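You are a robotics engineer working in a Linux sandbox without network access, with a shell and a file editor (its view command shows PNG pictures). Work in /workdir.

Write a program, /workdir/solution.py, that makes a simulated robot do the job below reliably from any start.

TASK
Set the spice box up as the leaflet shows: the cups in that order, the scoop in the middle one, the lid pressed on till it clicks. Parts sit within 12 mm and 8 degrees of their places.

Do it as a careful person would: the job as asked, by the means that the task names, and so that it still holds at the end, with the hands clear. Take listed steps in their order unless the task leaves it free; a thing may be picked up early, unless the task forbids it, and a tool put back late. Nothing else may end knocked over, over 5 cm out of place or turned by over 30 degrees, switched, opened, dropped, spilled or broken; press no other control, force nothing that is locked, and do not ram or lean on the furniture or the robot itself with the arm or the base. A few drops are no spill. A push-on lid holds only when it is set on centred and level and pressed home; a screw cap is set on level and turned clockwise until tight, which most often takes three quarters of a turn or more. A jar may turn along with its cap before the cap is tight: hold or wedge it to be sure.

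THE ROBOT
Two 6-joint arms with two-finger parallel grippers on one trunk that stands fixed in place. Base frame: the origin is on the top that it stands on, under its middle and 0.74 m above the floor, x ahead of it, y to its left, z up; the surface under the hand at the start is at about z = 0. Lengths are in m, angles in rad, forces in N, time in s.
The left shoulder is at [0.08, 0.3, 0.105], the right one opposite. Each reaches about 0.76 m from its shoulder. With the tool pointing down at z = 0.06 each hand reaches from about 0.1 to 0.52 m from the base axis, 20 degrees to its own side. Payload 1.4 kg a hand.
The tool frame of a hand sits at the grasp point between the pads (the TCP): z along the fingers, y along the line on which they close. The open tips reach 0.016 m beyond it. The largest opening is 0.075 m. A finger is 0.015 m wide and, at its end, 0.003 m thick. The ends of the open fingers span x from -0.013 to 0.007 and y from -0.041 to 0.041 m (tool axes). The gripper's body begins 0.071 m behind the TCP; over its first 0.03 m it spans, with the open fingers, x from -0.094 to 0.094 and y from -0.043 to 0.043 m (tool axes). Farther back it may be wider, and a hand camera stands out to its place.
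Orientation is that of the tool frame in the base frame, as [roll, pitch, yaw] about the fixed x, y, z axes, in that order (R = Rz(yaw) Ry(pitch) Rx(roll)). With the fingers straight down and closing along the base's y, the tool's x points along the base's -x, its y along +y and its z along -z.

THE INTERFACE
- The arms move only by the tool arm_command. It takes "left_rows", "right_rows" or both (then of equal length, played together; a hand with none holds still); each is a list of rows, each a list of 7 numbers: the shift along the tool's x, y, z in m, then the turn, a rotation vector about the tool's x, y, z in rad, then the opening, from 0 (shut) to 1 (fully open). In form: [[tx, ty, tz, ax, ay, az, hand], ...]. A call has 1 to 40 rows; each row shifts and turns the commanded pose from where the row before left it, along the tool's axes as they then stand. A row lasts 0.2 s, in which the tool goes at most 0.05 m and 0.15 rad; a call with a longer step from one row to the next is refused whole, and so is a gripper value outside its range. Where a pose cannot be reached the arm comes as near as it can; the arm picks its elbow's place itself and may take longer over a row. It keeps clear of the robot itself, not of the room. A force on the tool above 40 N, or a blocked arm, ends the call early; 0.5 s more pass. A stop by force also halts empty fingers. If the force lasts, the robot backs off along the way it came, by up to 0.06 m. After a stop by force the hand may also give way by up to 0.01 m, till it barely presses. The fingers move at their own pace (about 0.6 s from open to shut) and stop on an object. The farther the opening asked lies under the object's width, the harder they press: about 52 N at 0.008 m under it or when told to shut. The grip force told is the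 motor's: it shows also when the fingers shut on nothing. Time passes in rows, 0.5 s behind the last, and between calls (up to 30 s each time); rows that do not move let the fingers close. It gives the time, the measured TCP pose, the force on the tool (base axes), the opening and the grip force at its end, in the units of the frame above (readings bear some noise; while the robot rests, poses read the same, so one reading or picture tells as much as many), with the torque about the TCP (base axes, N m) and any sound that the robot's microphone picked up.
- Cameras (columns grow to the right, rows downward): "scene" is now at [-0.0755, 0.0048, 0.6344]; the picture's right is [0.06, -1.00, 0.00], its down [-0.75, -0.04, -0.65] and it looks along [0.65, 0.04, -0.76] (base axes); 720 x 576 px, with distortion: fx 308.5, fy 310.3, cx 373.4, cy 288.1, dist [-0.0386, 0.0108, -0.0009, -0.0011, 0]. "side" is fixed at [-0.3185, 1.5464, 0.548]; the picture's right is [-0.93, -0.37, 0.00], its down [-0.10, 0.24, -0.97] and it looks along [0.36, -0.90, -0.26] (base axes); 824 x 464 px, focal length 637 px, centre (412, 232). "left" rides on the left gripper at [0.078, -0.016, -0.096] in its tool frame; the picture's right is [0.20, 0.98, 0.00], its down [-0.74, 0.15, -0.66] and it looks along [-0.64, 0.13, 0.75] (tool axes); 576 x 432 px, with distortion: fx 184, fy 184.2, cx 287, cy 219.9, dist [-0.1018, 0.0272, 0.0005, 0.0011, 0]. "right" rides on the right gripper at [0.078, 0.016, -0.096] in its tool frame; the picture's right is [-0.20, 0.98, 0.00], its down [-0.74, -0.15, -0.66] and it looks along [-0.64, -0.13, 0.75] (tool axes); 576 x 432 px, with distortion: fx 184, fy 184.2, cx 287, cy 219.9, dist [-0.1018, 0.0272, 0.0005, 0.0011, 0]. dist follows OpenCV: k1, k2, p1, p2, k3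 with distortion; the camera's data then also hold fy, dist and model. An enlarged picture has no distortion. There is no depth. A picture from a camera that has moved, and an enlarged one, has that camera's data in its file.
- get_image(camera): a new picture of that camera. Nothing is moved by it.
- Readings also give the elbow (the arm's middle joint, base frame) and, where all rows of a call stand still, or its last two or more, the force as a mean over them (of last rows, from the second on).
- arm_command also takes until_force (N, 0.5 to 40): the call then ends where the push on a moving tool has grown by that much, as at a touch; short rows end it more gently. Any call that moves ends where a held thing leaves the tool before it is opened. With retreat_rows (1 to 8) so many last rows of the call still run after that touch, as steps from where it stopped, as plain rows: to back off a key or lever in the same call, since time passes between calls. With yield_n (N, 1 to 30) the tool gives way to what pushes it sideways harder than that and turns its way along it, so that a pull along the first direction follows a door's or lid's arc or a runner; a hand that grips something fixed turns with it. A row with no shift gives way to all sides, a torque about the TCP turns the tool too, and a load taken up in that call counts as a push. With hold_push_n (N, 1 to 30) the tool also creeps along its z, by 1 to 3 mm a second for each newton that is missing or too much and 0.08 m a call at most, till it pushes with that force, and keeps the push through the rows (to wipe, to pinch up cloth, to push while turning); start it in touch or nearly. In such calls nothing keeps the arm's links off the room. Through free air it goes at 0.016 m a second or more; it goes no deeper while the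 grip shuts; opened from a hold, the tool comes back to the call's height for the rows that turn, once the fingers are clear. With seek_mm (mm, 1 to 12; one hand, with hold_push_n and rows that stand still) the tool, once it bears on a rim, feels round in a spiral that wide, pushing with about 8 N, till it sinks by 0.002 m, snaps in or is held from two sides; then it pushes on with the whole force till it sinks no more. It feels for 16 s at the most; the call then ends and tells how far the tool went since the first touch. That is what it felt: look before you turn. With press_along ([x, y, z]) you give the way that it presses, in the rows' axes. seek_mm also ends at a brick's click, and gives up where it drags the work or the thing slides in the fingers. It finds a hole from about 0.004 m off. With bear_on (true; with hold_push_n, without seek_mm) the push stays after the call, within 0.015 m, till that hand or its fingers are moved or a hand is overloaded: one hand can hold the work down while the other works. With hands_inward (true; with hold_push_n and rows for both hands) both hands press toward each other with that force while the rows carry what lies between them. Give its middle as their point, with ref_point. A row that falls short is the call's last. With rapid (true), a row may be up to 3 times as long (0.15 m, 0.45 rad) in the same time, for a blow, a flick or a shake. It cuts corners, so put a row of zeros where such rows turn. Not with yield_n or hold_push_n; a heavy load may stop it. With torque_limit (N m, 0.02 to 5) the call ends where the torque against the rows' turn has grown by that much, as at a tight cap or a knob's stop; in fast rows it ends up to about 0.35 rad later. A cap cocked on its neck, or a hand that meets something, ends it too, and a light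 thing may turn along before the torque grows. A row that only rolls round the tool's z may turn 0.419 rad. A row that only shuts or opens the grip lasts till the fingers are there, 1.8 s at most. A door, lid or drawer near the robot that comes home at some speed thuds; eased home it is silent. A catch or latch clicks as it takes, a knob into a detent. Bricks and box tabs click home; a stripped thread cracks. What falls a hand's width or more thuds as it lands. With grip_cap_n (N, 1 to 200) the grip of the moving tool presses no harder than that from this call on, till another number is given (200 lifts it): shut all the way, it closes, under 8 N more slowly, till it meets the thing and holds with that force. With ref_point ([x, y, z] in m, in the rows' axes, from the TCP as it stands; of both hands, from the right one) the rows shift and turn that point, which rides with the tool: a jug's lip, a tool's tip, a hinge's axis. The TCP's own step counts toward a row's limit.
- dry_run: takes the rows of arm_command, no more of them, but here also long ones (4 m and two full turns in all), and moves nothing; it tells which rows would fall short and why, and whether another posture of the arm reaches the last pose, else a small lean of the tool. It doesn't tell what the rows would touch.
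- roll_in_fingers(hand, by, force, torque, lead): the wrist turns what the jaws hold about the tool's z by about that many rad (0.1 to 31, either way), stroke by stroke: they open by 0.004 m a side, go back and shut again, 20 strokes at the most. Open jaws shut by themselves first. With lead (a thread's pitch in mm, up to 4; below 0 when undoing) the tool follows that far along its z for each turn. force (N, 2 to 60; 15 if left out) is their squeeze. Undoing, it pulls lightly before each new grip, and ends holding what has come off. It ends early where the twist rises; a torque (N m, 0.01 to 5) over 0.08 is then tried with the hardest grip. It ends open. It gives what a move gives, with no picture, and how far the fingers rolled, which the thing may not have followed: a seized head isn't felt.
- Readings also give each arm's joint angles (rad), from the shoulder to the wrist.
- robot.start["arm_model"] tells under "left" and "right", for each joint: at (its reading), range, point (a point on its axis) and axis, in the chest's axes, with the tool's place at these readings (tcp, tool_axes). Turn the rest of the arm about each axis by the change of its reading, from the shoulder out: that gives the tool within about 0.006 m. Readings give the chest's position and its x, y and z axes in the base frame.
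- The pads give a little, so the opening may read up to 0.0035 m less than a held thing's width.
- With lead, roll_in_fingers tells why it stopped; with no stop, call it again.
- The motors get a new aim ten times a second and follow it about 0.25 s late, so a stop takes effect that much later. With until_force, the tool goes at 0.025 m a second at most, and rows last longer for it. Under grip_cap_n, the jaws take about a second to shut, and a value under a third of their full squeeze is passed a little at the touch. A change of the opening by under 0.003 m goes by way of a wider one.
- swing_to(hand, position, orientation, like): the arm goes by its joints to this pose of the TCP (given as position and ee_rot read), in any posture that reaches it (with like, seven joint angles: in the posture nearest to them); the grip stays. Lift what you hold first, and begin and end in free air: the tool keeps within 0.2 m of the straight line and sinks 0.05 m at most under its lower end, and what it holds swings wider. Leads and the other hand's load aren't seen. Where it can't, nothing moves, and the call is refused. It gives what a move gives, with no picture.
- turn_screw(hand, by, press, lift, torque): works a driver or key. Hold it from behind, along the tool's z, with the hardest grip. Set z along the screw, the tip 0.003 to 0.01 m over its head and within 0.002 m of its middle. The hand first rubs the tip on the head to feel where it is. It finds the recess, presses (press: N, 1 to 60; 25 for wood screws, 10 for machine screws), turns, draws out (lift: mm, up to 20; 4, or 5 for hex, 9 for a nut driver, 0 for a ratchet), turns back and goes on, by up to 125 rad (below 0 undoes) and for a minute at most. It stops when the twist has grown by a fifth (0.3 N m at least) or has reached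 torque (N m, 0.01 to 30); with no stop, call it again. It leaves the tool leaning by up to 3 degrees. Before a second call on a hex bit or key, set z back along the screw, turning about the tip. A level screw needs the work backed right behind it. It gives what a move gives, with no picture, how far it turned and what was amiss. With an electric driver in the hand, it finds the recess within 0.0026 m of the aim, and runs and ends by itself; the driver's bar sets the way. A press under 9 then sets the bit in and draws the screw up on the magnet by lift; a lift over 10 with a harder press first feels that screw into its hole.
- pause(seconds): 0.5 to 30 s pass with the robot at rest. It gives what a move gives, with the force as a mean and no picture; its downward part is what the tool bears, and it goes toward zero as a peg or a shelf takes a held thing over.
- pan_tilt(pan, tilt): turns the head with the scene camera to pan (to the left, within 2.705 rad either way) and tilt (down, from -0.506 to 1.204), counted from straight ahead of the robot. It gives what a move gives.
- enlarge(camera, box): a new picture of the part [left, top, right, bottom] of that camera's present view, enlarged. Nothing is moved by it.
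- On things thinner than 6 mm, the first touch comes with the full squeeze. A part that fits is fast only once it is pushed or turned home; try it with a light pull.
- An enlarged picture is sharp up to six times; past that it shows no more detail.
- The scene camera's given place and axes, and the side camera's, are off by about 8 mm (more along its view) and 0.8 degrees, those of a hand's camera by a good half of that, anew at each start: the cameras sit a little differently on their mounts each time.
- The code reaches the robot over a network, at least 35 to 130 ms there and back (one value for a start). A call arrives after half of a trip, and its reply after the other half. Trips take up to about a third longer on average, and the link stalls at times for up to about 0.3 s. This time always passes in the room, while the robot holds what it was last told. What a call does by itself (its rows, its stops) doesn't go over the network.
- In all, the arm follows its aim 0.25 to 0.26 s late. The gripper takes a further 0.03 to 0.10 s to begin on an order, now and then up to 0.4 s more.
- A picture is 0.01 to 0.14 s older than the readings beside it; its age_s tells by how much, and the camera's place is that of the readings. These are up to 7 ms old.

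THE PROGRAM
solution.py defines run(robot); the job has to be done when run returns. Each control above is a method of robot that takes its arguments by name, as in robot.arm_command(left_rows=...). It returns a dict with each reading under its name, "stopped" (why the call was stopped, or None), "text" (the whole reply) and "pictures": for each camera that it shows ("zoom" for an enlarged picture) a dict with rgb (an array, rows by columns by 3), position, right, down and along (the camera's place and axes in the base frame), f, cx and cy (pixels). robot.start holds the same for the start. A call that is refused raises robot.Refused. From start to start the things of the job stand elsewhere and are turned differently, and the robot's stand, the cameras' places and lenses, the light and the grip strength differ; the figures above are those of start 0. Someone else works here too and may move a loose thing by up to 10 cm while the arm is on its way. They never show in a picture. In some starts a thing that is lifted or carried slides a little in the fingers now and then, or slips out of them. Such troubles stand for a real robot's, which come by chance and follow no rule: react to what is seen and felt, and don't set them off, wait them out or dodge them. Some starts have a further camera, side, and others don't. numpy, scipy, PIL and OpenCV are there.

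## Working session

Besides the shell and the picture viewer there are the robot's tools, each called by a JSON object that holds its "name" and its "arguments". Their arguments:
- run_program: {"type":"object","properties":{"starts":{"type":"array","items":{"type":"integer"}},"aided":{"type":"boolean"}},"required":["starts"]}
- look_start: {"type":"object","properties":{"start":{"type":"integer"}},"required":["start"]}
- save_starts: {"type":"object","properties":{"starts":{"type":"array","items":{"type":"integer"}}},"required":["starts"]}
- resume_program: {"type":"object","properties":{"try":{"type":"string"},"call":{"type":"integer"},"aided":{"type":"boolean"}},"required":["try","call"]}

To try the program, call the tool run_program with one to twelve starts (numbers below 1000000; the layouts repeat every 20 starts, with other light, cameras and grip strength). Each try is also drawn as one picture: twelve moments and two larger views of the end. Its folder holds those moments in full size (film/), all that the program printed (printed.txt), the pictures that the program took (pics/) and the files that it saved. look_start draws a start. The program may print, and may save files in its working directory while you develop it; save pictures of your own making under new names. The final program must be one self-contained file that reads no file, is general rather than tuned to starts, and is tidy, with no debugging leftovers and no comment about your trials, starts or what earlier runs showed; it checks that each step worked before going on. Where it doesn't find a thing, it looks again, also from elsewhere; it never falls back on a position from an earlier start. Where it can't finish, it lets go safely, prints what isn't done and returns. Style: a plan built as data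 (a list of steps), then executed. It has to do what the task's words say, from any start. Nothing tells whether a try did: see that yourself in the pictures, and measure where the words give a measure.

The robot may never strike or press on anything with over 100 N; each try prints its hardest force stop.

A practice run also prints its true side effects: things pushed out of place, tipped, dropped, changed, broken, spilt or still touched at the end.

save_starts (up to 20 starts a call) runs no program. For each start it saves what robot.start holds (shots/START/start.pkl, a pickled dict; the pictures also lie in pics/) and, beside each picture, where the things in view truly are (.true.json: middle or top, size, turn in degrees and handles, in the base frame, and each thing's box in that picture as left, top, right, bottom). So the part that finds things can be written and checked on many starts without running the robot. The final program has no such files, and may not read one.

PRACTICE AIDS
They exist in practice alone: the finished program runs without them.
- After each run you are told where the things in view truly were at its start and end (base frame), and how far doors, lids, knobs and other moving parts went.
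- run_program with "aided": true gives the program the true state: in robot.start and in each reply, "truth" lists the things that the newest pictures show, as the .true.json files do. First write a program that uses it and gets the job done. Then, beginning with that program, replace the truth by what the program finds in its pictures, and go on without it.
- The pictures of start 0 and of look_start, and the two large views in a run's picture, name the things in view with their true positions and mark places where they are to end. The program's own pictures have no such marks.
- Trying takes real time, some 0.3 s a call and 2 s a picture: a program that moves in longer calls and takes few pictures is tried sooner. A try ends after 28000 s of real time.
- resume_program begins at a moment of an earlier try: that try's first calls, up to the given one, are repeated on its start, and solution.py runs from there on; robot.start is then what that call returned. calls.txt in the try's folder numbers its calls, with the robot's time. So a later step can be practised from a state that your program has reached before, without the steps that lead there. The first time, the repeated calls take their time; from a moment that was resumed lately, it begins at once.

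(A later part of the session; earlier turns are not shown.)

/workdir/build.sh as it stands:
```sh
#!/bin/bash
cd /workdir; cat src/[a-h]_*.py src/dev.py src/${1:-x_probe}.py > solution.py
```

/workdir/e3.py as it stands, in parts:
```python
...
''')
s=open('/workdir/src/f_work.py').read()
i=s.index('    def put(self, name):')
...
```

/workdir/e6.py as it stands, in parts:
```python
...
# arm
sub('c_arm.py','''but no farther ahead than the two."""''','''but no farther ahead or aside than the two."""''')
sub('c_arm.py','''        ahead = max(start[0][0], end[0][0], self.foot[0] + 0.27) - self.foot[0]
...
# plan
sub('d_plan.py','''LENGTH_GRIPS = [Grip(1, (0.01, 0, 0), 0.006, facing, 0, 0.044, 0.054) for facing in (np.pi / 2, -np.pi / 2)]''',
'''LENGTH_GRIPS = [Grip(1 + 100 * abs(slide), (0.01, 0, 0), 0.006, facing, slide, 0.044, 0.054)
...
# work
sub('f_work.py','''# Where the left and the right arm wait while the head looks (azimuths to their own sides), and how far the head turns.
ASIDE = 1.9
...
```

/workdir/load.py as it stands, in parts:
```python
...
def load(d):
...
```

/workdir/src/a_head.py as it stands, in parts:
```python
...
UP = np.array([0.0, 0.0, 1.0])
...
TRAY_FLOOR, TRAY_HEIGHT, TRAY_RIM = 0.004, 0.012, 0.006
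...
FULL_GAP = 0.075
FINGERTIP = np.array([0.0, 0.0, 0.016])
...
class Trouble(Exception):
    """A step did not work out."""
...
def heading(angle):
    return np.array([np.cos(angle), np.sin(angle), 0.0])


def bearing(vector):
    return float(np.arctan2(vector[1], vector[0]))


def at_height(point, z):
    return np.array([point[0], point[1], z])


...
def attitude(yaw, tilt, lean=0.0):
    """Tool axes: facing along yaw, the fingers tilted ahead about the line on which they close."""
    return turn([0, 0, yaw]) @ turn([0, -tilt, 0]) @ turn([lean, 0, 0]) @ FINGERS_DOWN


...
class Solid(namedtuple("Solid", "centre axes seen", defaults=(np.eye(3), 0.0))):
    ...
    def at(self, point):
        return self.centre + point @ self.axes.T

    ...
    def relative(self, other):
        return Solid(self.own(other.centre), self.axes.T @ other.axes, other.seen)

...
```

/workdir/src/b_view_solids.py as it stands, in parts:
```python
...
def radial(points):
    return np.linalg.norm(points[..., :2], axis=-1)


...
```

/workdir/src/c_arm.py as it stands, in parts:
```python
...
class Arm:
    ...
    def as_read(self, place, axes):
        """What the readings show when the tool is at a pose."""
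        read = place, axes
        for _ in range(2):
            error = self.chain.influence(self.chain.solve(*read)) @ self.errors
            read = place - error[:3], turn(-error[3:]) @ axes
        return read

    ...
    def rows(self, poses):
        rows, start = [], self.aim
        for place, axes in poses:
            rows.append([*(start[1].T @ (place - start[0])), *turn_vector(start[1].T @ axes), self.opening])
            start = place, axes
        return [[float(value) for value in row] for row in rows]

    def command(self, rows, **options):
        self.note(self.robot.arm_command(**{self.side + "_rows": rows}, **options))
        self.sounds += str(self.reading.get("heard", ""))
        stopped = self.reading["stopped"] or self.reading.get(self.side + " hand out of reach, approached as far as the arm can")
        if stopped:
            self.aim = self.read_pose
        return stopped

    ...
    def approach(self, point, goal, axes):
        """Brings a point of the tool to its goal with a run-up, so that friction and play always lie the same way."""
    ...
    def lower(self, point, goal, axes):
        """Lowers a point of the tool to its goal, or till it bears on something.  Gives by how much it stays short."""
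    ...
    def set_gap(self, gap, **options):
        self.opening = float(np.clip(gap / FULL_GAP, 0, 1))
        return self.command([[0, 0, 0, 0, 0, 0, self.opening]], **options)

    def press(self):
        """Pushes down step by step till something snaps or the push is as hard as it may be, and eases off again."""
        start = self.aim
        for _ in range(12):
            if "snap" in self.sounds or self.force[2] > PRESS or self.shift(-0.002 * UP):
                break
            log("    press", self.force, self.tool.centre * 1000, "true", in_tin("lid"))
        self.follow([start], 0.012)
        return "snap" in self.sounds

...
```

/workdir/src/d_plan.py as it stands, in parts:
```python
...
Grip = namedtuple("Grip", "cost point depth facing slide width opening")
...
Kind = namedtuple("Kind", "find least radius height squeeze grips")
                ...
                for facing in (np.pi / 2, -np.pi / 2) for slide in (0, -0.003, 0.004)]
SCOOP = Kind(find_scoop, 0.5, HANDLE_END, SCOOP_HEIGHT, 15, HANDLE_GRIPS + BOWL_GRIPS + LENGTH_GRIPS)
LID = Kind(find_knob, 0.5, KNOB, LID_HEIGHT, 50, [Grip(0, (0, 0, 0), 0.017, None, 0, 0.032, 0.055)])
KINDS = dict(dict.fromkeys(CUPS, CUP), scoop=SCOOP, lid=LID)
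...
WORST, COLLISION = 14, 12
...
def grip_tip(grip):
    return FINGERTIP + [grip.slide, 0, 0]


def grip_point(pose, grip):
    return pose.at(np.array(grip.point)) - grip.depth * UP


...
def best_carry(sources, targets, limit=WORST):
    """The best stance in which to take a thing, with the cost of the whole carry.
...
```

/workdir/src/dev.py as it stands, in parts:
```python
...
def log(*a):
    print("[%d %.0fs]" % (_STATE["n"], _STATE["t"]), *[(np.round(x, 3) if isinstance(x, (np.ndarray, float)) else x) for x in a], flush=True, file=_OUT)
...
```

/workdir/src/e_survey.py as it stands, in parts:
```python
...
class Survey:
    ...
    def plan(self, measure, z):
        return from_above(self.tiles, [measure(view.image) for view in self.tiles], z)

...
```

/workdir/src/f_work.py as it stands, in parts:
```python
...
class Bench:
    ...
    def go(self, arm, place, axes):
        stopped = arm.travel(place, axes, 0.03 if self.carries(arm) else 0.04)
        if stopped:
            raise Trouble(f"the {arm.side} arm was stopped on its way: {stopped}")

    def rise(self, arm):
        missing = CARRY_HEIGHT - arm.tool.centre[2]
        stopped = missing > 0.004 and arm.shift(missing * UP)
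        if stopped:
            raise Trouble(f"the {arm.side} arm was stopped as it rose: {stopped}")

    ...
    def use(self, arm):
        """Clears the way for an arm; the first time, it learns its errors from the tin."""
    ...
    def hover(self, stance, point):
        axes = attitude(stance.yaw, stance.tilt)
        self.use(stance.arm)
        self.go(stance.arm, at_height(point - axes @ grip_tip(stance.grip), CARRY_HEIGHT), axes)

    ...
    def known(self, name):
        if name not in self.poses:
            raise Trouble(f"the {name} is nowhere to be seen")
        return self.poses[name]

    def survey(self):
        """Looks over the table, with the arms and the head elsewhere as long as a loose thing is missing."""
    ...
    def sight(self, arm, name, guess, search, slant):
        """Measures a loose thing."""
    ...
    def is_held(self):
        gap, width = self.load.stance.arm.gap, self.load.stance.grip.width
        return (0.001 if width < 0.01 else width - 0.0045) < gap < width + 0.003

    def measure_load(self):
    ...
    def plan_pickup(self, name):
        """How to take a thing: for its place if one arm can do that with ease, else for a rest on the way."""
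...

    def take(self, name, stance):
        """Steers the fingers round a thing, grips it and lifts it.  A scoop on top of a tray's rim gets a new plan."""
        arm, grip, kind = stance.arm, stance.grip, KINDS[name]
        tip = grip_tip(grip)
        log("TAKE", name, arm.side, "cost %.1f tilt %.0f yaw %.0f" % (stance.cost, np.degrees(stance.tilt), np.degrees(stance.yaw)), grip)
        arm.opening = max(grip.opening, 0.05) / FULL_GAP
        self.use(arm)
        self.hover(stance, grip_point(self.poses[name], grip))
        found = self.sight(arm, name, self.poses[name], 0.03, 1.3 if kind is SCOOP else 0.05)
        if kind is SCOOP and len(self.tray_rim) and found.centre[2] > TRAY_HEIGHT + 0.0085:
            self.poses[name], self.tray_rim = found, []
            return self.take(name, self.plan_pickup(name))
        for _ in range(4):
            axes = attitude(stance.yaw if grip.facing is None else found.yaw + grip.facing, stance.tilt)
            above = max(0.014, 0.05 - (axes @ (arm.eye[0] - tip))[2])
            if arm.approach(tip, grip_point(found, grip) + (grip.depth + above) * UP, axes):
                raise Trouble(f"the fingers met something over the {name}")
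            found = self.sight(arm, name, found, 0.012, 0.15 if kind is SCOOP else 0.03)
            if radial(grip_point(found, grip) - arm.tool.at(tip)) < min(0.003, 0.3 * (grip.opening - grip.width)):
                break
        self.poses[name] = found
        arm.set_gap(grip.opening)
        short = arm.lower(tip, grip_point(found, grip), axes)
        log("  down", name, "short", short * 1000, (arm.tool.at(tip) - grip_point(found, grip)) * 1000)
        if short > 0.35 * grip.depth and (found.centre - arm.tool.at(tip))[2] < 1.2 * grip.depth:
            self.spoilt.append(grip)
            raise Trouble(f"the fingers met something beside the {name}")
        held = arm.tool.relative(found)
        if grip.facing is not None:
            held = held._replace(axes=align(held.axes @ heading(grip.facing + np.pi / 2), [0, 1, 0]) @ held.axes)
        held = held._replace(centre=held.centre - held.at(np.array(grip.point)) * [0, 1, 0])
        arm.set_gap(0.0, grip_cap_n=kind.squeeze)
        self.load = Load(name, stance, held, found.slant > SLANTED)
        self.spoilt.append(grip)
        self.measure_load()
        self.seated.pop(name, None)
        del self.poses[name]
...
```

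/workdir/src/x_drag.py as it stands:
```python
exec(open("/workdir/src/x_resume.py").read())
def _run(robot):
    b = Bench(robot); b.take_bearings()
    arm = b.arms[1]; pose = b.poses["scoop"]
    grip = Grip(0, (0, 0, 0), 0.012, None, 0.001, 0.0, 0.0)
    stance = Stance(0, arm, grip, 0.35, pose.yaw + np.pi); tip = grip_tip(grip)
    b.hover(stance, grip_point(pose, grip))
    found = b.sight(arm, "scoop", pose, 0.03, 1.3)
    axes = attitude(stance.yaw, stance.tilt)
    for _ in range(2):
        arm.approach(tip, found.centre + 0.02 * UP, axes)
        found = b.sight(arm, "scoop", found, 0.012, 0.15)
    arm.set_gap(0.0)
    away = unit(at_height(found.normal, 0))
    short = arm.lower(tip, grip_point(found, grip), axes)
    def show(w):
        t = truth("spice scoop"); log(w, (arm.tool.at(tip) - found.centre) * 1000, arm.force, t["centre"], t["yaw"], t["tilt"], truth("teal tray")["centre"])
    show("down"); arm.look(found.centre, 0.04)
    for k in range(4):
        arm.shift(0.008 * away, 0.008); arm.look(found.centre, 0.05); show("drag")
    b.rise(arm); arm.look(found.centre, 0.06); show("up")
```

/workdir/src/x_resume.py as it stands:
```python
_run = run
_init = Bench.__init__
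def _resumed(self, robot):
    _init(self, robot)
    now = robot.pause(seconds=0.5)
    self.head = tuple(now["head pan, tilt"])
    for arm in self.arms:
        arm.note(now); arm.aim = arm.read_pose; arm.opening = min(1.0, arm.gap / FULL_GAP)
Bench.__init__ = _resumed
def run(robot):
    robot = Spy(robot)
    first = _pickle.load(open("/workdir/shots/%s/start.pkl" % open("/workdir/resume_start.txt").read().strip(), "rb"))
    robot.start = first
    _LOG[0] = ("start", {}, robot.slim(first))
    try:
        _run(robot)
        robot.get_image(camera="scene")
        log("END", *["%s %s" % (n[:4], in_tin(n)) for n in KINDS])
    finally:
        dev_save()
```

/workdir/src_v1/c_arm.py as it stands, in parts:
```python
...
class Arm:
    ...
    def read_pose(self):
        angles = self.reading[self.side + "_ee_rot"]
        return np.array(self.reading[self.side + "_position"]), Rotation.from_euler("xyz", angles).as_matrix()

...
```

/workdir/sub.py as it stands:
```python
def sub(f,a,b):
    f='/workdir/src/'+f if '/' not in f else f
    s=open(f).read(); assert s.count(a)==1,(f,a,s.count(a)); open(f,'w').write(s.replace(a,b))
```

{"name": "resume_program", "arguments": {"try": "024_start18", "call": 249, "aided": true}}

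```text
start 18: the program crashed; ended at 464 s after 26 calls; force stops 0; side effects: none; picture: runs/025_start18/film.png
truly, at the start (base frame, m): round spice tin middle [0.274, -0.068, 0.025], turned -173.0 degrees; turmeric cup middle [0.513, 0.242, 0.021], turned -42.0 degrees; red chilli cup middle [0.402, 0.141, 0.025], turned -90.0 degrees; coconut cup middle [0.319, 0.097, 0.025], turned -90.0 degrees; mustard seed cup middle [0.084, 0.15, 0.021], turned -48.0 degrees; pink salt cup middle [0.398, 0.257, 0.025], turned 101.0 degrees; cardamom cup middle [0.223, 0.129, 0.025], turned -2.0 degrees; cumin cup middle [0.319, 0.185, 0.025], turned -90.0 degrees; spice scoop middle [0.192, -0.401, 0.007], turned 83.0 degrees; spice tin lid middle [0.346, -0.311, 0.023], turned -88.0 degrees; teal tray middle [0.329, -0.342, 0.006], turned -88.0 degrees; blue tray middle [0.319, 0.185, 0.006], turned -90.0 degrees; leaflet middle [0.597, -0.062, 0.133], turned -92.0 degrees
truly, at the end (base frame, m): round spice tin middle [0.274, -0.068, 0.025], turned -173.0 degrees; turmeric cup middle [0.276, -0.071, 0.025], turned -54.0 degrees; red chilli cup middle [0.332, -0.07, 0.025], turned -60.0 degrees; coconut cup middle [0.301, -0.122, 0.025], turned -121.0 degrees; mustard seed cup middle [0.245, -0.118, 0.025], turned -108.0 degrees; pink salt cup middle [0.214, -0.066, 0.025], turned 91.0 degrees; cardamom cup middle [0.243, -0.016, 0.025], turned -38.0 degrees; cumin cup middle [0.303, -0.018, 0.025], turned -180.0 degrees; spice scoop middle [0.192, -0.401, 0.007], turned 83.0 degrees; spice tin lid middle [0.346, -0.311, 0.023], turned -88.0 degrees
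Traceback (most recent call last):
  File "<string>", line 16, in run
  File "solution.py", line 1733, in _run
    arm = b.arms[1]; pose = b.poses["scoop"]
                            ~~~~~~~^^^^^^^^^
KeyError: 'scoop'
```

```bash
cd /workdir && sed -i 's/b.take_bearings()$/b.take_bearings(); b.survey()/' src/x_drag.py && ./build.sh x_drag
```

```text
(no output)
```

{"name": "resume_program", "arguments": {"try": "024_start18", "call": 249, "aided": true}}

```text
start 18: the program ran to its end; ended at 524 s after 60 calls; force stops 0; side effects: none; picture: runs/026_start18/film.png
truly, at the start (base frame, m): round spice tin middle [0.274, -0.068, 0.025], turned -173.0 degrees; turmeric cup middle [0.513, 0.242, 0.021], turned -42.0 degrees; red chilli cup middle [0.402, 0.141, 0.025], turned -90.0 degrees; coconut cup middle [0.319, 0.097, 0.025], turned -90.0 degrees; mustard seed cup middle [0.084, 0.15, 0.021], turned -48.0 degrees; pink salt cup middle [0.398, 0.257, 0.025], turned 101.0 degrees; cardamom cup middle [0.223, 0.129, 0.025], turned -2.0 degrees; cumin cup middle [0.319, 0.185, 0.025], turned -90.0 degrees; spice scoop middle [0.192, -0.401, 0.007], turned 83.0 degrees; spice tin lid middle [0.346, -0.311, 0.023], turned -88.0 degrees; teal tray middle [0.329, -0.342, 0.006], turned -88.0 degrees; blue tray middle [0.319, 0.185, 0.006], turned -90.0 degrees; leaflet middle [0.597, -0.062, 0.133], turned -92.0 degrees
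truly, at the end (base frame, m): round spice tin middle [0.274, -0.068, 0.025], turned -173.0 degrees; turmeric cup middle [0.276, -0.071, 0.025], turned -54.0 degrees; red chilli cup middle [0.332, -0.07, 0.025], turned -60.0 degrees; coconut cup middle [0.301, -0.122, 0.025], turned -121.0 degrees; mustard seed cup middle [0.245, -0.118, 0.025], turned -108.0 degrees; pink salt cup middle [0.214, -0.066, 0.025], turned 91.0 degrees; cardamom cup middle [0.243, -0.016, 0.025], turned -38.0 degrees; cumin cup middle [0.303, -0.018, 0.025], turned -180.0 degrees; spice scoop middle [0.182, -0.393, 0.006], turned 94.0 degrees; spice tin lid middle [0.346, -0.311, 0.023], turned -88.0 degrees; teal tray middle [0.329, -0.342, 0.006], turned -88.0 degrees; folded yellow t-shirt middle [0.137, -0.805, 0.01], turned -91.0 degrees; folded yellow t-shirt middle [0.133, -0.809, 0.03], turned -89.0 degrees
```

```bash
cd /workdir; grep -v -E "survey|SURVEY" runs/026_start18/log.txt | cut -c1-170
```

```text
[7 438s] calibrate left [ -2.9   -3.07   4.89   0.11 -13.92  -5.45] 0.779
[11 444s] calibrate right [  5.12   2.65  -1.55   4.34 -10.51   6.34] 0.99
[38 482s]   sight tin 3.896 [ 2.98 13.41  2.75] [-0.33 -0.54] -0.225
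[39 482s]   sight tin 3.74 [-0.02 -0.06  0.7 ] [0.31 0.13] 0.055
[41 497s]   sight scoop 0.9574659 [-8.35  7.8   0.35] [-32.36  17.84] z 14.3 true [-8 -6  1] y84/83 t40/41
[43 503s]   sight scoop 0.9338484 [ 1.12 -0.11  0.1 ] [-32.59  17.94] z 14.5 true [-7 -6  1] y84/83 t40/41
[45 505s]   sight scoop 0.9328427 [ 0.29 -0.29 -0.07] [-32.62  17.9 ] z 14.4 true [-7 -6  1] y84/83 t40/41
[48 515s] down [ -1.02  -0.08 -10.67] [-0.9  1.7 16.7] [0.192, -0.401, 0.007] 82.0 37 [0.329, -0.342, 0.006]
[51 517s] drag [ -1.83  -0.34 -10.89] [ 0.7  1.4 16.2] [0.192, -0.401, 0.007] 81.0 38 [0.329, -0.342, 0.006]
[53 518s] drag [ -2.43  -0.27 -10.29] [ 1.4  0.8 13.6] [0.192, -0.401, 0.007] 81.0 40 [0.329, -0.342, 0.006]
[55 520s] drag [ -4.28   0.74 -10.69] [ 3.2 -1.3 11.2] [0.191, -0.401, 0.007] 80.0 43 [0.329, -0.342, 0.006]
[57 521s] drag [ -8.72   2.63 -10.27] [ 2.5 -0.9  8.3] [0.187, -0.399, 0.007] 80.0 44 [0.329, -0.342, 0.006]
[59 524s] up [-27.47  14.99  85.6 ] [-0.4 -0.2 -1.5] [0.182, -0.393, 0.006] 94.0 0 [0.329, -0.342, 0.006]
[60 524s] END turm [ 2 -3 -4] tilt 0 chil [58 -2 -4] tilt 0 coco [ 27 -54  -4] tilt 0 must [-29 -50  -4] tilt 0 pink [-60   2  -4] tilt 0 card [-31  52  -4] tilt 0 cumi [
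```

```bash
cd /workdir; python - <<'EOF'
import pickle,glob
for d in ['018_start1','018_start8','022_start1','024_start13']:
    L=pickle.load(open('runs/'+d+'/log.pkl','rb'))
    for i,(n,kw,r) in enumerate(L):
        if 'left the tool' in str(r.get('stopped')):
            side='left' if 'left_rows' in kw else 'right'
            T0={}; 
            for e in L[:i]:
                for t in e[2].get('truth',[]): T0[t['name']]=t
            T1={}
            for e in L[i:i+25]:
                for t in e[2].get('truth',[]): T1.setdefault(t['name'],t)
            prev=[e[2] for e in L[:i] if 't' in e[2] and side+'_position' in e[2]][-1]
            print(d,i,len(kw[side+'_rows']),r['stopped'][:18],'gf',prev[side+'_gripper_force'],'gap',r[side+'_grip_width'],prev[side+'_ee_rot'],r[side+'_position'],r.get('heard'))
            for k in T1:
                if k in T0 and max(abs(a-b) for a,b in zip(T0[k]['centre'],T1[k]['centre']))>.002: print('    ',k,T0[k]['centre'],T1[k]['centre'],T1[k]['tilt'],T1[k].get('mass'))
print(T1[k])
EOF
```

```text
018_start1 230 9 stopped in row 8 ( gf 20.7 gap 0.0286 [-3.105, 0.468, -3.094] [0.4393, 0.2511, 0.1183] None
     cumin cup [0.446, 0.252, 0.025] [0.447, 0.249, 0.025] 0 None
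     folded yellow t-shirt [0.187, -0.755, 0.01] [0.183, -0.759, 0.03] 0 None
018_start8 194 9 stopped in row 9 ( gf 22.7 gap 0.0279 [3.133, 0.549, 2.59] [0.5394, 0.0721, 0.126] None
     mustard seed cup [0.546, 0.073, 0.021] [0.642, -0.03, 0.028] 89 None
022_start1 168 8 stopped in row 8 ( gf 13.3 gap 0.0388 [-3.115, 0.466, 3.005] [0.5375, 0.239, 0.1205] None
     pink salt cup [0.537, 0.24, 0.021] [0.583, 0.207, 0.021] 0 None
     folded yellow t-shirt [0.187, -0.755, 0.01] [0.183, -0.759, 0.03] 0 None
022_start1 514 9 stopped in row 9 ( gf 54.9 gap 0.0001 [3.123, 0.314, -2.953] [0.4024, -0.2921, 0.1152] None
     spice tin lid [0.406, -0.292, 0.023] [0.405, -0.294, 0.023] 0 None
     folded yellow t-shirt [0.187, -0.755, 0.01] [0.183, -0.759, 0.03] 0 None
022_start1 535 9 stopped in row 9 ( gf 54.9 gap 0.0002 [3.113, 0.305, -2.942] [0.4039, -0.2954, 0.1163] None
     folded yellow t-shirt [0.187, -0.755, 0.01] [0.183, -0.759, 0.03] 0 None
024_start13 74 15 stopped in row 10  gf 6.4 gap 0.039 [3.11, 0.403, -2.464] [0.3079, -0.1084, 0.1282] None
     red chilli cup [0.402, 0.042, 0.094] [0.436, 0.02, 0.031] 166 None
{'name': 'teal tray', 'centre': [0.289, -0.451, 0.006], 'size': [0.28, 0.26, 0.012], 'yaw': -81.0, 'tilt': 0, 'foot_top_z': [0.0, 0.012]}
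```

```bash
cd /workdir && python - <<'EOF'
from sub import sub
sub('f_work.py', '''        gap, width = self.load.stance.arm.gap, self.load.stance.grip.width
        return (0.001 if width < 0.01 else width - 0.0045) < gap < width + 0.003
''', '''        return -0.0045 < self.load.stance.arm.gap - self.load.stance.grip.width < 0.003
''')
sub('f_work.py', '''        if short > 0.35 * grip.depth and (found.centre - arm.tool.at(tip))[2] < 1.2 * grip.depth:
''', '''        if short > 0.35 * grip.depth:
''')
sub('d_plan.py', '''SCOOP = Kind(''', '''IN_BOWL = [Grip(0, (0, 0, 0), 0.012, facing, 0.001, 0.0, 0.0) for facing in (np.pi, 0)]
SCOOP = Kind(''')
s=open('src/f_work.py').read()
a=s.index('    def take(self, name, stance):'); b=s.index('        held = arm.tool.relative(found)\n')
s=s[:a]+'''    def spot(self, name, stance):
        """Brings the hand over a thing and measures it from there."""
        stance.arm.opening = max(stance.grip.opening, 0.05) / FULL_GAP
        self.hover(stance, grip_point(self.poses[name], stance.grip))
        self.poses[name] = self.sight(stance.arm, name, self.poses[name], 0.03, 1.3 if name == "scoop" else 0.05)

    def reach_down(self, name, stance):
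        """Steers the fingertips to their place at a thing.  Gives by how much they stay short."""
        arm, grip, found = stance.arm, stance.grip, self.poses[name]
        tip = grip_tip(grip)
        for _ in range(4):
            axes = attitude(stance.yaw if grip.facing is None else found.yaw + grip.facing, stance.tilt)
            above = max(0.014, 0.05 - (axes @ (arm.eye[0] - tip))[2])
            if arm.approach(tip, grip_point(found, grip) + (grip.depth + above) * UP, axes):
                self.spoilt.append(grip)
                raise Trouble(f"the hand is blocked over the {name}")
            found = self.poses[name] = self.sight(arm, name, found, 0.012, 0.15 if name == "scoop" else 0.03)
            if radial(grip_point(found, grip) - arm.tool.at(tip)) < np.clip(0.3 * (grip.opening - grip.width), 0.0015, 0.003):
                break
        arm.set_gap(grip.opening)
        short = arm.lower(tip, grip_point(found, grip), axes)
        log("  down", name, "short", short * 1000, (arm.tool.at(tip) - grip_point(found, grip)) * 1000)
        return short

    def free_scoop(self):
        """Draws a scoop that leans on a tray's rim away from it, the shut fingertips in its bowl, so that it rights itself."""
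        sites = self.sites("scoop", self.poses["scoop"], True, IN_BOWL)
        stance = best_carry(sites, sites, 3 * WORST)
        if not stance:
            raise Trouble("the fingers do not get into the scoop's bowl")
        log("DRAG", stance.arm.side, "cost %.1f tilt %.0f yaw %.0f" % (stance.cost, np.degrees(stance.tilt), np.degrees(stance.yaw)))
        self.spot("scoop", stance)
        self.reach_down("scoop", stance)
        stance.arm.drag(0.025 * heading(bearing(self.poses["scoop"].normal)))
        log("  dragged", (stance.arm.tool.at(FINGERTIP) - self.poses["scoop"].centre) * 1000, stance.arm.force)
        self.rise(stance.arm)
        self.survey()

    def take(self, name):
        """Grips a thing and lifts it.  A scoop that turns out to lie on top of a tray's rim gets a new plan."""
        if name == "scoop" and abs(self.known(name).axes[2, 1]) > 0.3:
            self.free_scoop()
        stance = self.plan_pickup(name)
        arm, grip, kind = stance.arm, stance.grip, KINDS[name]
        log("TAKE", name, arm.side, "cost %.1f tilt %.0f yaw %.0f" % (stance.cost, np.degrees(stance.tilt), np.degrees(stance.yaw)), grip)
        self.spot(name, stance)
        if kind is SCOOP and len(self.tray_rim) and self.poses[name].centre[2] > TRAY_HEIGHT + 0.0085:
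            self.tray_rim = []
            return self.take(name)
        if self.reach_down(name, stance) > 0.35 * grip.depth:
            self.spoilt.append(grip)
            raise Trouble(f"the fingers met something beside the {name}")
        found = self.poses[name]
'''+s[b:]
s=s.replace('''                self.take(name, self.plan_pickup(name))
''','''                self.take(name)
''')
s=s.replace('''        axes = attitude(stance.yaw, stance.tilt)
        self.use(stance.arm)
        self.go(''','''        axes = attitude(stance.yaw, stance.tilt)
        self.use(stance.arm)
        self.go(''')
open('src/f_work.py','w').write(s)
sub('c_arm.py', '''    def press(self):''', '''    def drag(self, vector):
        """Wipes along a vector with a light push, and lets the push go."""
        place, axes = self.aim
        poses = [(place + share * vector, axes) for share in np.clip(np.linspace(-0.5, 1.3, 19), 0, 1)]
        self.command(self.rows(poses), hold_push_n=3, press_along=[float(value) for value in -axes[2]])
        self.aim = self.read_pose

    def press(self):''')
EOF
grep -n "def take" -A 32 src/f_work.py | tail -20; ./build.sh x_resume; python -c "import solution"; rm -f log.txt
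```

```text
377-        """The tool's axes that hold the load level (and turned to yaw, unless it is round), and its foot in them."""
--
501:    def take_bearings(self):
502-        """Frees the hands, unless one holds a thing well, and looks at everything anew."""
503-        if self.load and not self.is_held():
504-            self.seated.pop(self.load.name, None)
505-            self.load = None
506-        for arm in self.arms:
507-            if not self.carries(arm) and arm not in self.parked:
508-                arm.set_gap(arm.gap + 0.006)
509-        for arm in self.arms:
510-            if not (arm.calibrated or self.carries(arm) or arm.calibrate()):
511-                self.park(arm, AHEAD)
512-                arm.calibrate()
513-        self.survey()
514-
515-    def free_hands(self):
516-        """Puts down what is still held."""
517-        if self.load and self.is_held():
518-            self.set_down(*self.plan_rest())
```

```bash
cd /workdir && python - <<'EOF'
from sub import sub
sub('c_arm.py', '''        self.command(self.rows(poses), hold_push_n=3, press_along=[float(value) for value in -axes[2]])
        self.aim = self.read_pose
''', '''        if not self.command(self.rows(poses), hold_push_n=3, press_along=[float(value) for value in -axes[2]]):
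            self.aim = at_height(place + vector, self.read_pose[0][2]), axes
''')
sub('c_arm.py', '''"""Wipes along a vector with a light push, and lets the push go."""''', '''"""Wipes along a level vector with a light push."""''')
sub('f_work.py', '''        if name == "scoop" and abs(self.known(name).axes[2, 1]) > 0.3:
            self.free_scoop()
''', '''        for _ in range(2):
            if name == "scoop" and abs(self.known(name).axes[2, 1]) > 0.3:
                self.free_scoop()
''')
EOF
./build.sh x_resume; python -c "import solution"; rm -f log.txt; echo 18 > resume_start.txt
```

```text
(no output)
```

{"name": "resume_program", "arguments": {"try": "024_start18", "call": 249, "aided": true}}

```text
start 18: the program ran to its end; ended at 647 s after 130 calls; force stops 0; side effects: none; picture: runs/027_start18/film.png
truly, at the start (base frame, m): round spice tin middle [0.274, -0.068, 0.025], turned -173.0 degrees; turmeric cup middle [0.513, 0.242, 0.021], turned -42.0 degrees; red chilli cup middle [0.402, 0.141, 0.025], turned -90.0 degrees; coconut cup middle [0.319, 0.097, 0.025], turned -90.0 degrees; mustard seed cup middle [0.084, 0.15, 0.021], turned -48.0 degrees; pink salt cup middle [0.398, 0.257, 0.025], turned 101.0 degrees; cardamom cup middle [0.223, 0.129, 0.025], turned -2.0 degrees; cumin cup middle [0.319, 0.185, 0.025], turned -90.0 degrees; spice scoop middle [0.192, -0.401, 0.007], turned 83.0 degrees; spice tin lid middle [0.346, -0.311, 0.023], turned -88.0 degrees; teal tray middle [0.329, -0.342, 0.006], turned -88.0 degrees; blue tray middle [0.319, 0.185, 0.006], turned -90.0 degrees; leaflet middle [0.597, -0.062, 0.133], turned -92.0 degrees
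truly, at the end (base frame, m): round spice tin middle [0.274, -0.068, 0.025], turned -173.0 degrees; turmeric cup middle [0.276, -0.071, 0.025], turned -54.0 degrees; red chilli cup middle [0.332, -0.07, 0.025], turned -60.0 degrees; coconut cup middle [0.301, -0.122, 0.025], turned -121.0 degrees; mustard seed cup middle [0.245, -0.118, 0.025], turned -108.0 degrees; pink salt cup middle [0.214, -0.066, 0.025], turned 91.0 degrees; cardamom cup middle [0.243, -0.016, 0.025], turned -38.0 degrees; cumin cup middle [0.303, -0.018, 0.025], turned -180.0 degrees; spice scoop middle [0.276, -0.068, 0.039], turned -91.0 degrees; spice tin lid middle [0.274, -0.068, 0.06], turned -38.0 degrees
The spice box is set up.
```

```bash
cd /workdir; grep -v -E "survey|SURVEY|changed by|track|sight tin|calib" runs/027_start18/log.txt | cut -c1-170
```

```text
[40 458s] DRAG right cost 0.7 tilt 20 yaw 264
[46 498s]   sight scoop 0.8963105 [-7.72  8.31  0.13] [-32.21  17.98] z 14.1 true [-8 -5  1] y84/83 t40/41
[48 503s]   sight scoop 0.9315775 [ 1.13 -0.66  0.26] [-32.4   17.87] z 14.4 true [-7 -6  1] y84/83 t40/41
[50 506s]   sight scoop 0.9388237 [-0.23 -0.31 -0.07] [-32.38  17.97] z 14.3 true [-7 -6  1] y84/83 t40/41
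[53 515s]   down scoop short 1.165 [-0.55 -1.24  1.17]
[54 519s]   dragged [-12.4    5.17  -8.54] [1.3 0.  4.7]
[73 529s] TAKE scoop right cost 4.5 tilt -8 yaw 292 Grip(cost=0, point=(0.02, 0, 0), depth=0.006, facing=3.141592653589793, slide=0, width=0.0075, opening=0.016)
[75 545s]   sight scoop 0.9913807 [-6.66  8.01 -2.22] [0.94 0.26] z 11.8 true [-5 -6  0] y115/113
[77 550s]   sight scoop 0.8606511 [ 0.95 -1.78 -0.15] [0.83 0.14] z 11.6 true [-4 -7  0] y114/113
[79 552s]   sight scoop 0.86726296 [0.01 0.2  0.04] [ 0.77 -0.06] z 11.7 true [-4 -7  0] y115/113
[81 558s]   down scoop short 0.944 [-1.43  1.02  0.94]
[83 559s]     held scoop 0.29491693 gap 7.4 [-18.63  -5.    22.77] [ 6.61  0.24 -3.25] true [ -3 -22 -26] y110/113
[84 564s] DELIVER scoop cost 0.2 yaw 90
[87 570s]     held scoop 0.32157728 gap 7.4 [-17.52  -4.3   21.  ] [ 2.09 -3.   -1.45] true [  4   5 -23] y-92/-92 t3/2
[89 576s]     held scoop 0.31403202 gap 7.4 [-18.52  -4.52  22.35] [-4.11 -1.95 -1.28] true [  2   6 -24] y-89/-90 t4/2
[90 576s]   line scoop [-1.38 -2.31  8.88] slant 0.428 true [ 1  8 22] tilt 2 yaw -90
[92 579s]     held scoop 0.30988324 gap 7.4 [-16.06  -3.61  20.23] [10.01  0.26 -0.16] true [  1   3 -23] y-89/-91 t10/2
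[93 579s]   line scoop [-0.76  0.13  8.46] slant 0.409 true [ 2 10 22] tilt 1 yaw -91
[94 584s]   lowered scoop short -0.797 [-0.2  1.1  0.4] true [ 2 10 -4] tilt 1 yaw -91
[99 588s]   sight scoop 0.9386928 [-0.37  3.63  0.36] [ 0.02 -0.36] z 44.7 true [-1 -7  0] y-89/-91
[99 588s]   SEATED scoop [-2.89  0.38 -0.43] [-0.02  0.36  0.2 ] true [ 2 10 -5] tilt 0 yaw -91
[99 588s] TAKE lid right cost 0.0 tilt 20 yaw 0 Grip(cost=0, point=(0, 0, 0), depth=0.017, facing=None, slide=0, width=0.032, opening=0.055)
[101 597s]   sight lid 0.7628194 [-1.15 -0.76 -3.06] [0.29 0.15] z 37.9 true [  1 -12  -4]
[103 599s]   sight lid 0.64965767 [-0.95  1.5   0.61] [-0.38  0.1 ] z 40.0 true [  1 -10  -2]
[105 602s]   down lid short -0.324 [-0.89  1.96 -0.32]
[107 604s]     held lid 0.604741 gap 31.4 [ 0.25 -0.45 -0.47] [0.11 0.17 0.  ] true [  2 -10  -2]
[108 606s] DELIVER lid cost 0.0 yaw 50
[111 610s]     held lid 0.50955415 gap 31.4 [-0.2  -0.07  0.51] [ 0.06 -1.12  0.  ] true [ 2 -8  1]
[113 616s]     held lid 0.4498184 gap 31.4 [ 0.15  0.14 -0.46] [-0.41  0.52 -0.  ] true [ 0 -7  0]
[114 616s]   line lid [-2.02 -1.92  9.04] slant 1.024 true [-4 -1 46] tilt 1
[116 618s]     held lid 0.54539096 gap 31.4 [-0.1  -0.06  0.1 ] [ 0.04  0.15 -0.  ] true [ 0 -7  0]
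[117 618s]   line lid [0.13 0.91 7.08] slant 0.272 true [-2  1 44] tilt 0
[118 620s]   lowered lid short 1.401 [-0.8  0.4  0.2] true [-1  0 30] tilt 1
[119 622s]     press [ 0.3 -0.9  6.9] [268.46 -79.5   76.31] true [ 0  0 30] tilt 0
[120 623s]     press [ 1.1 -0.4  9.6] [268.36 -79.31  76.11] true [ 0  0 30] tilt 0
[121 625s]     press [ 1.4 -2.7 13.8] [268.35 -78.92  75.6 ] true [ 0  0 30] tilt 0
[122 626s] SOUND heard snap
[122 626s]     press [-0.1 -3.4 16.3] [268.34 -79.14  74.28] true [ 0  0 28] tilt 0
[130 647s] END turm [ 2 -3 -4] tilt 0 chil [58 -2 -4] tilt 0 coco [ 27 -54  -4] tilt 0 must [-29 -50  -4] tilt 0 pink [-60   2  -4] tilt 0 card [-31  52  -4] tilt 0 cumi 
```

```bash
cd /workdir; ./build.sh; python -c "import solution"; rm -f log.txt; cat > st.sh <<'EOF'
#!/bin/bash
# st.sh RUN : key lines of each try
for d in /workdir/runs/$1_*; do echo "== $d"; grep -E "TROUBLE|STOPPED|DRAG|REST|TAKE scoop|SEATED scoop|END" $d/log.txt | grep -v "changed by as much" | sed -E 's/Grip\(cost=[0-9.]+, //; s/np.float64//; s/ tilt 0//g' | cut -c1-${2:-175}; done
EOF
chmod +x st.sh
```

```text
(no output)
```

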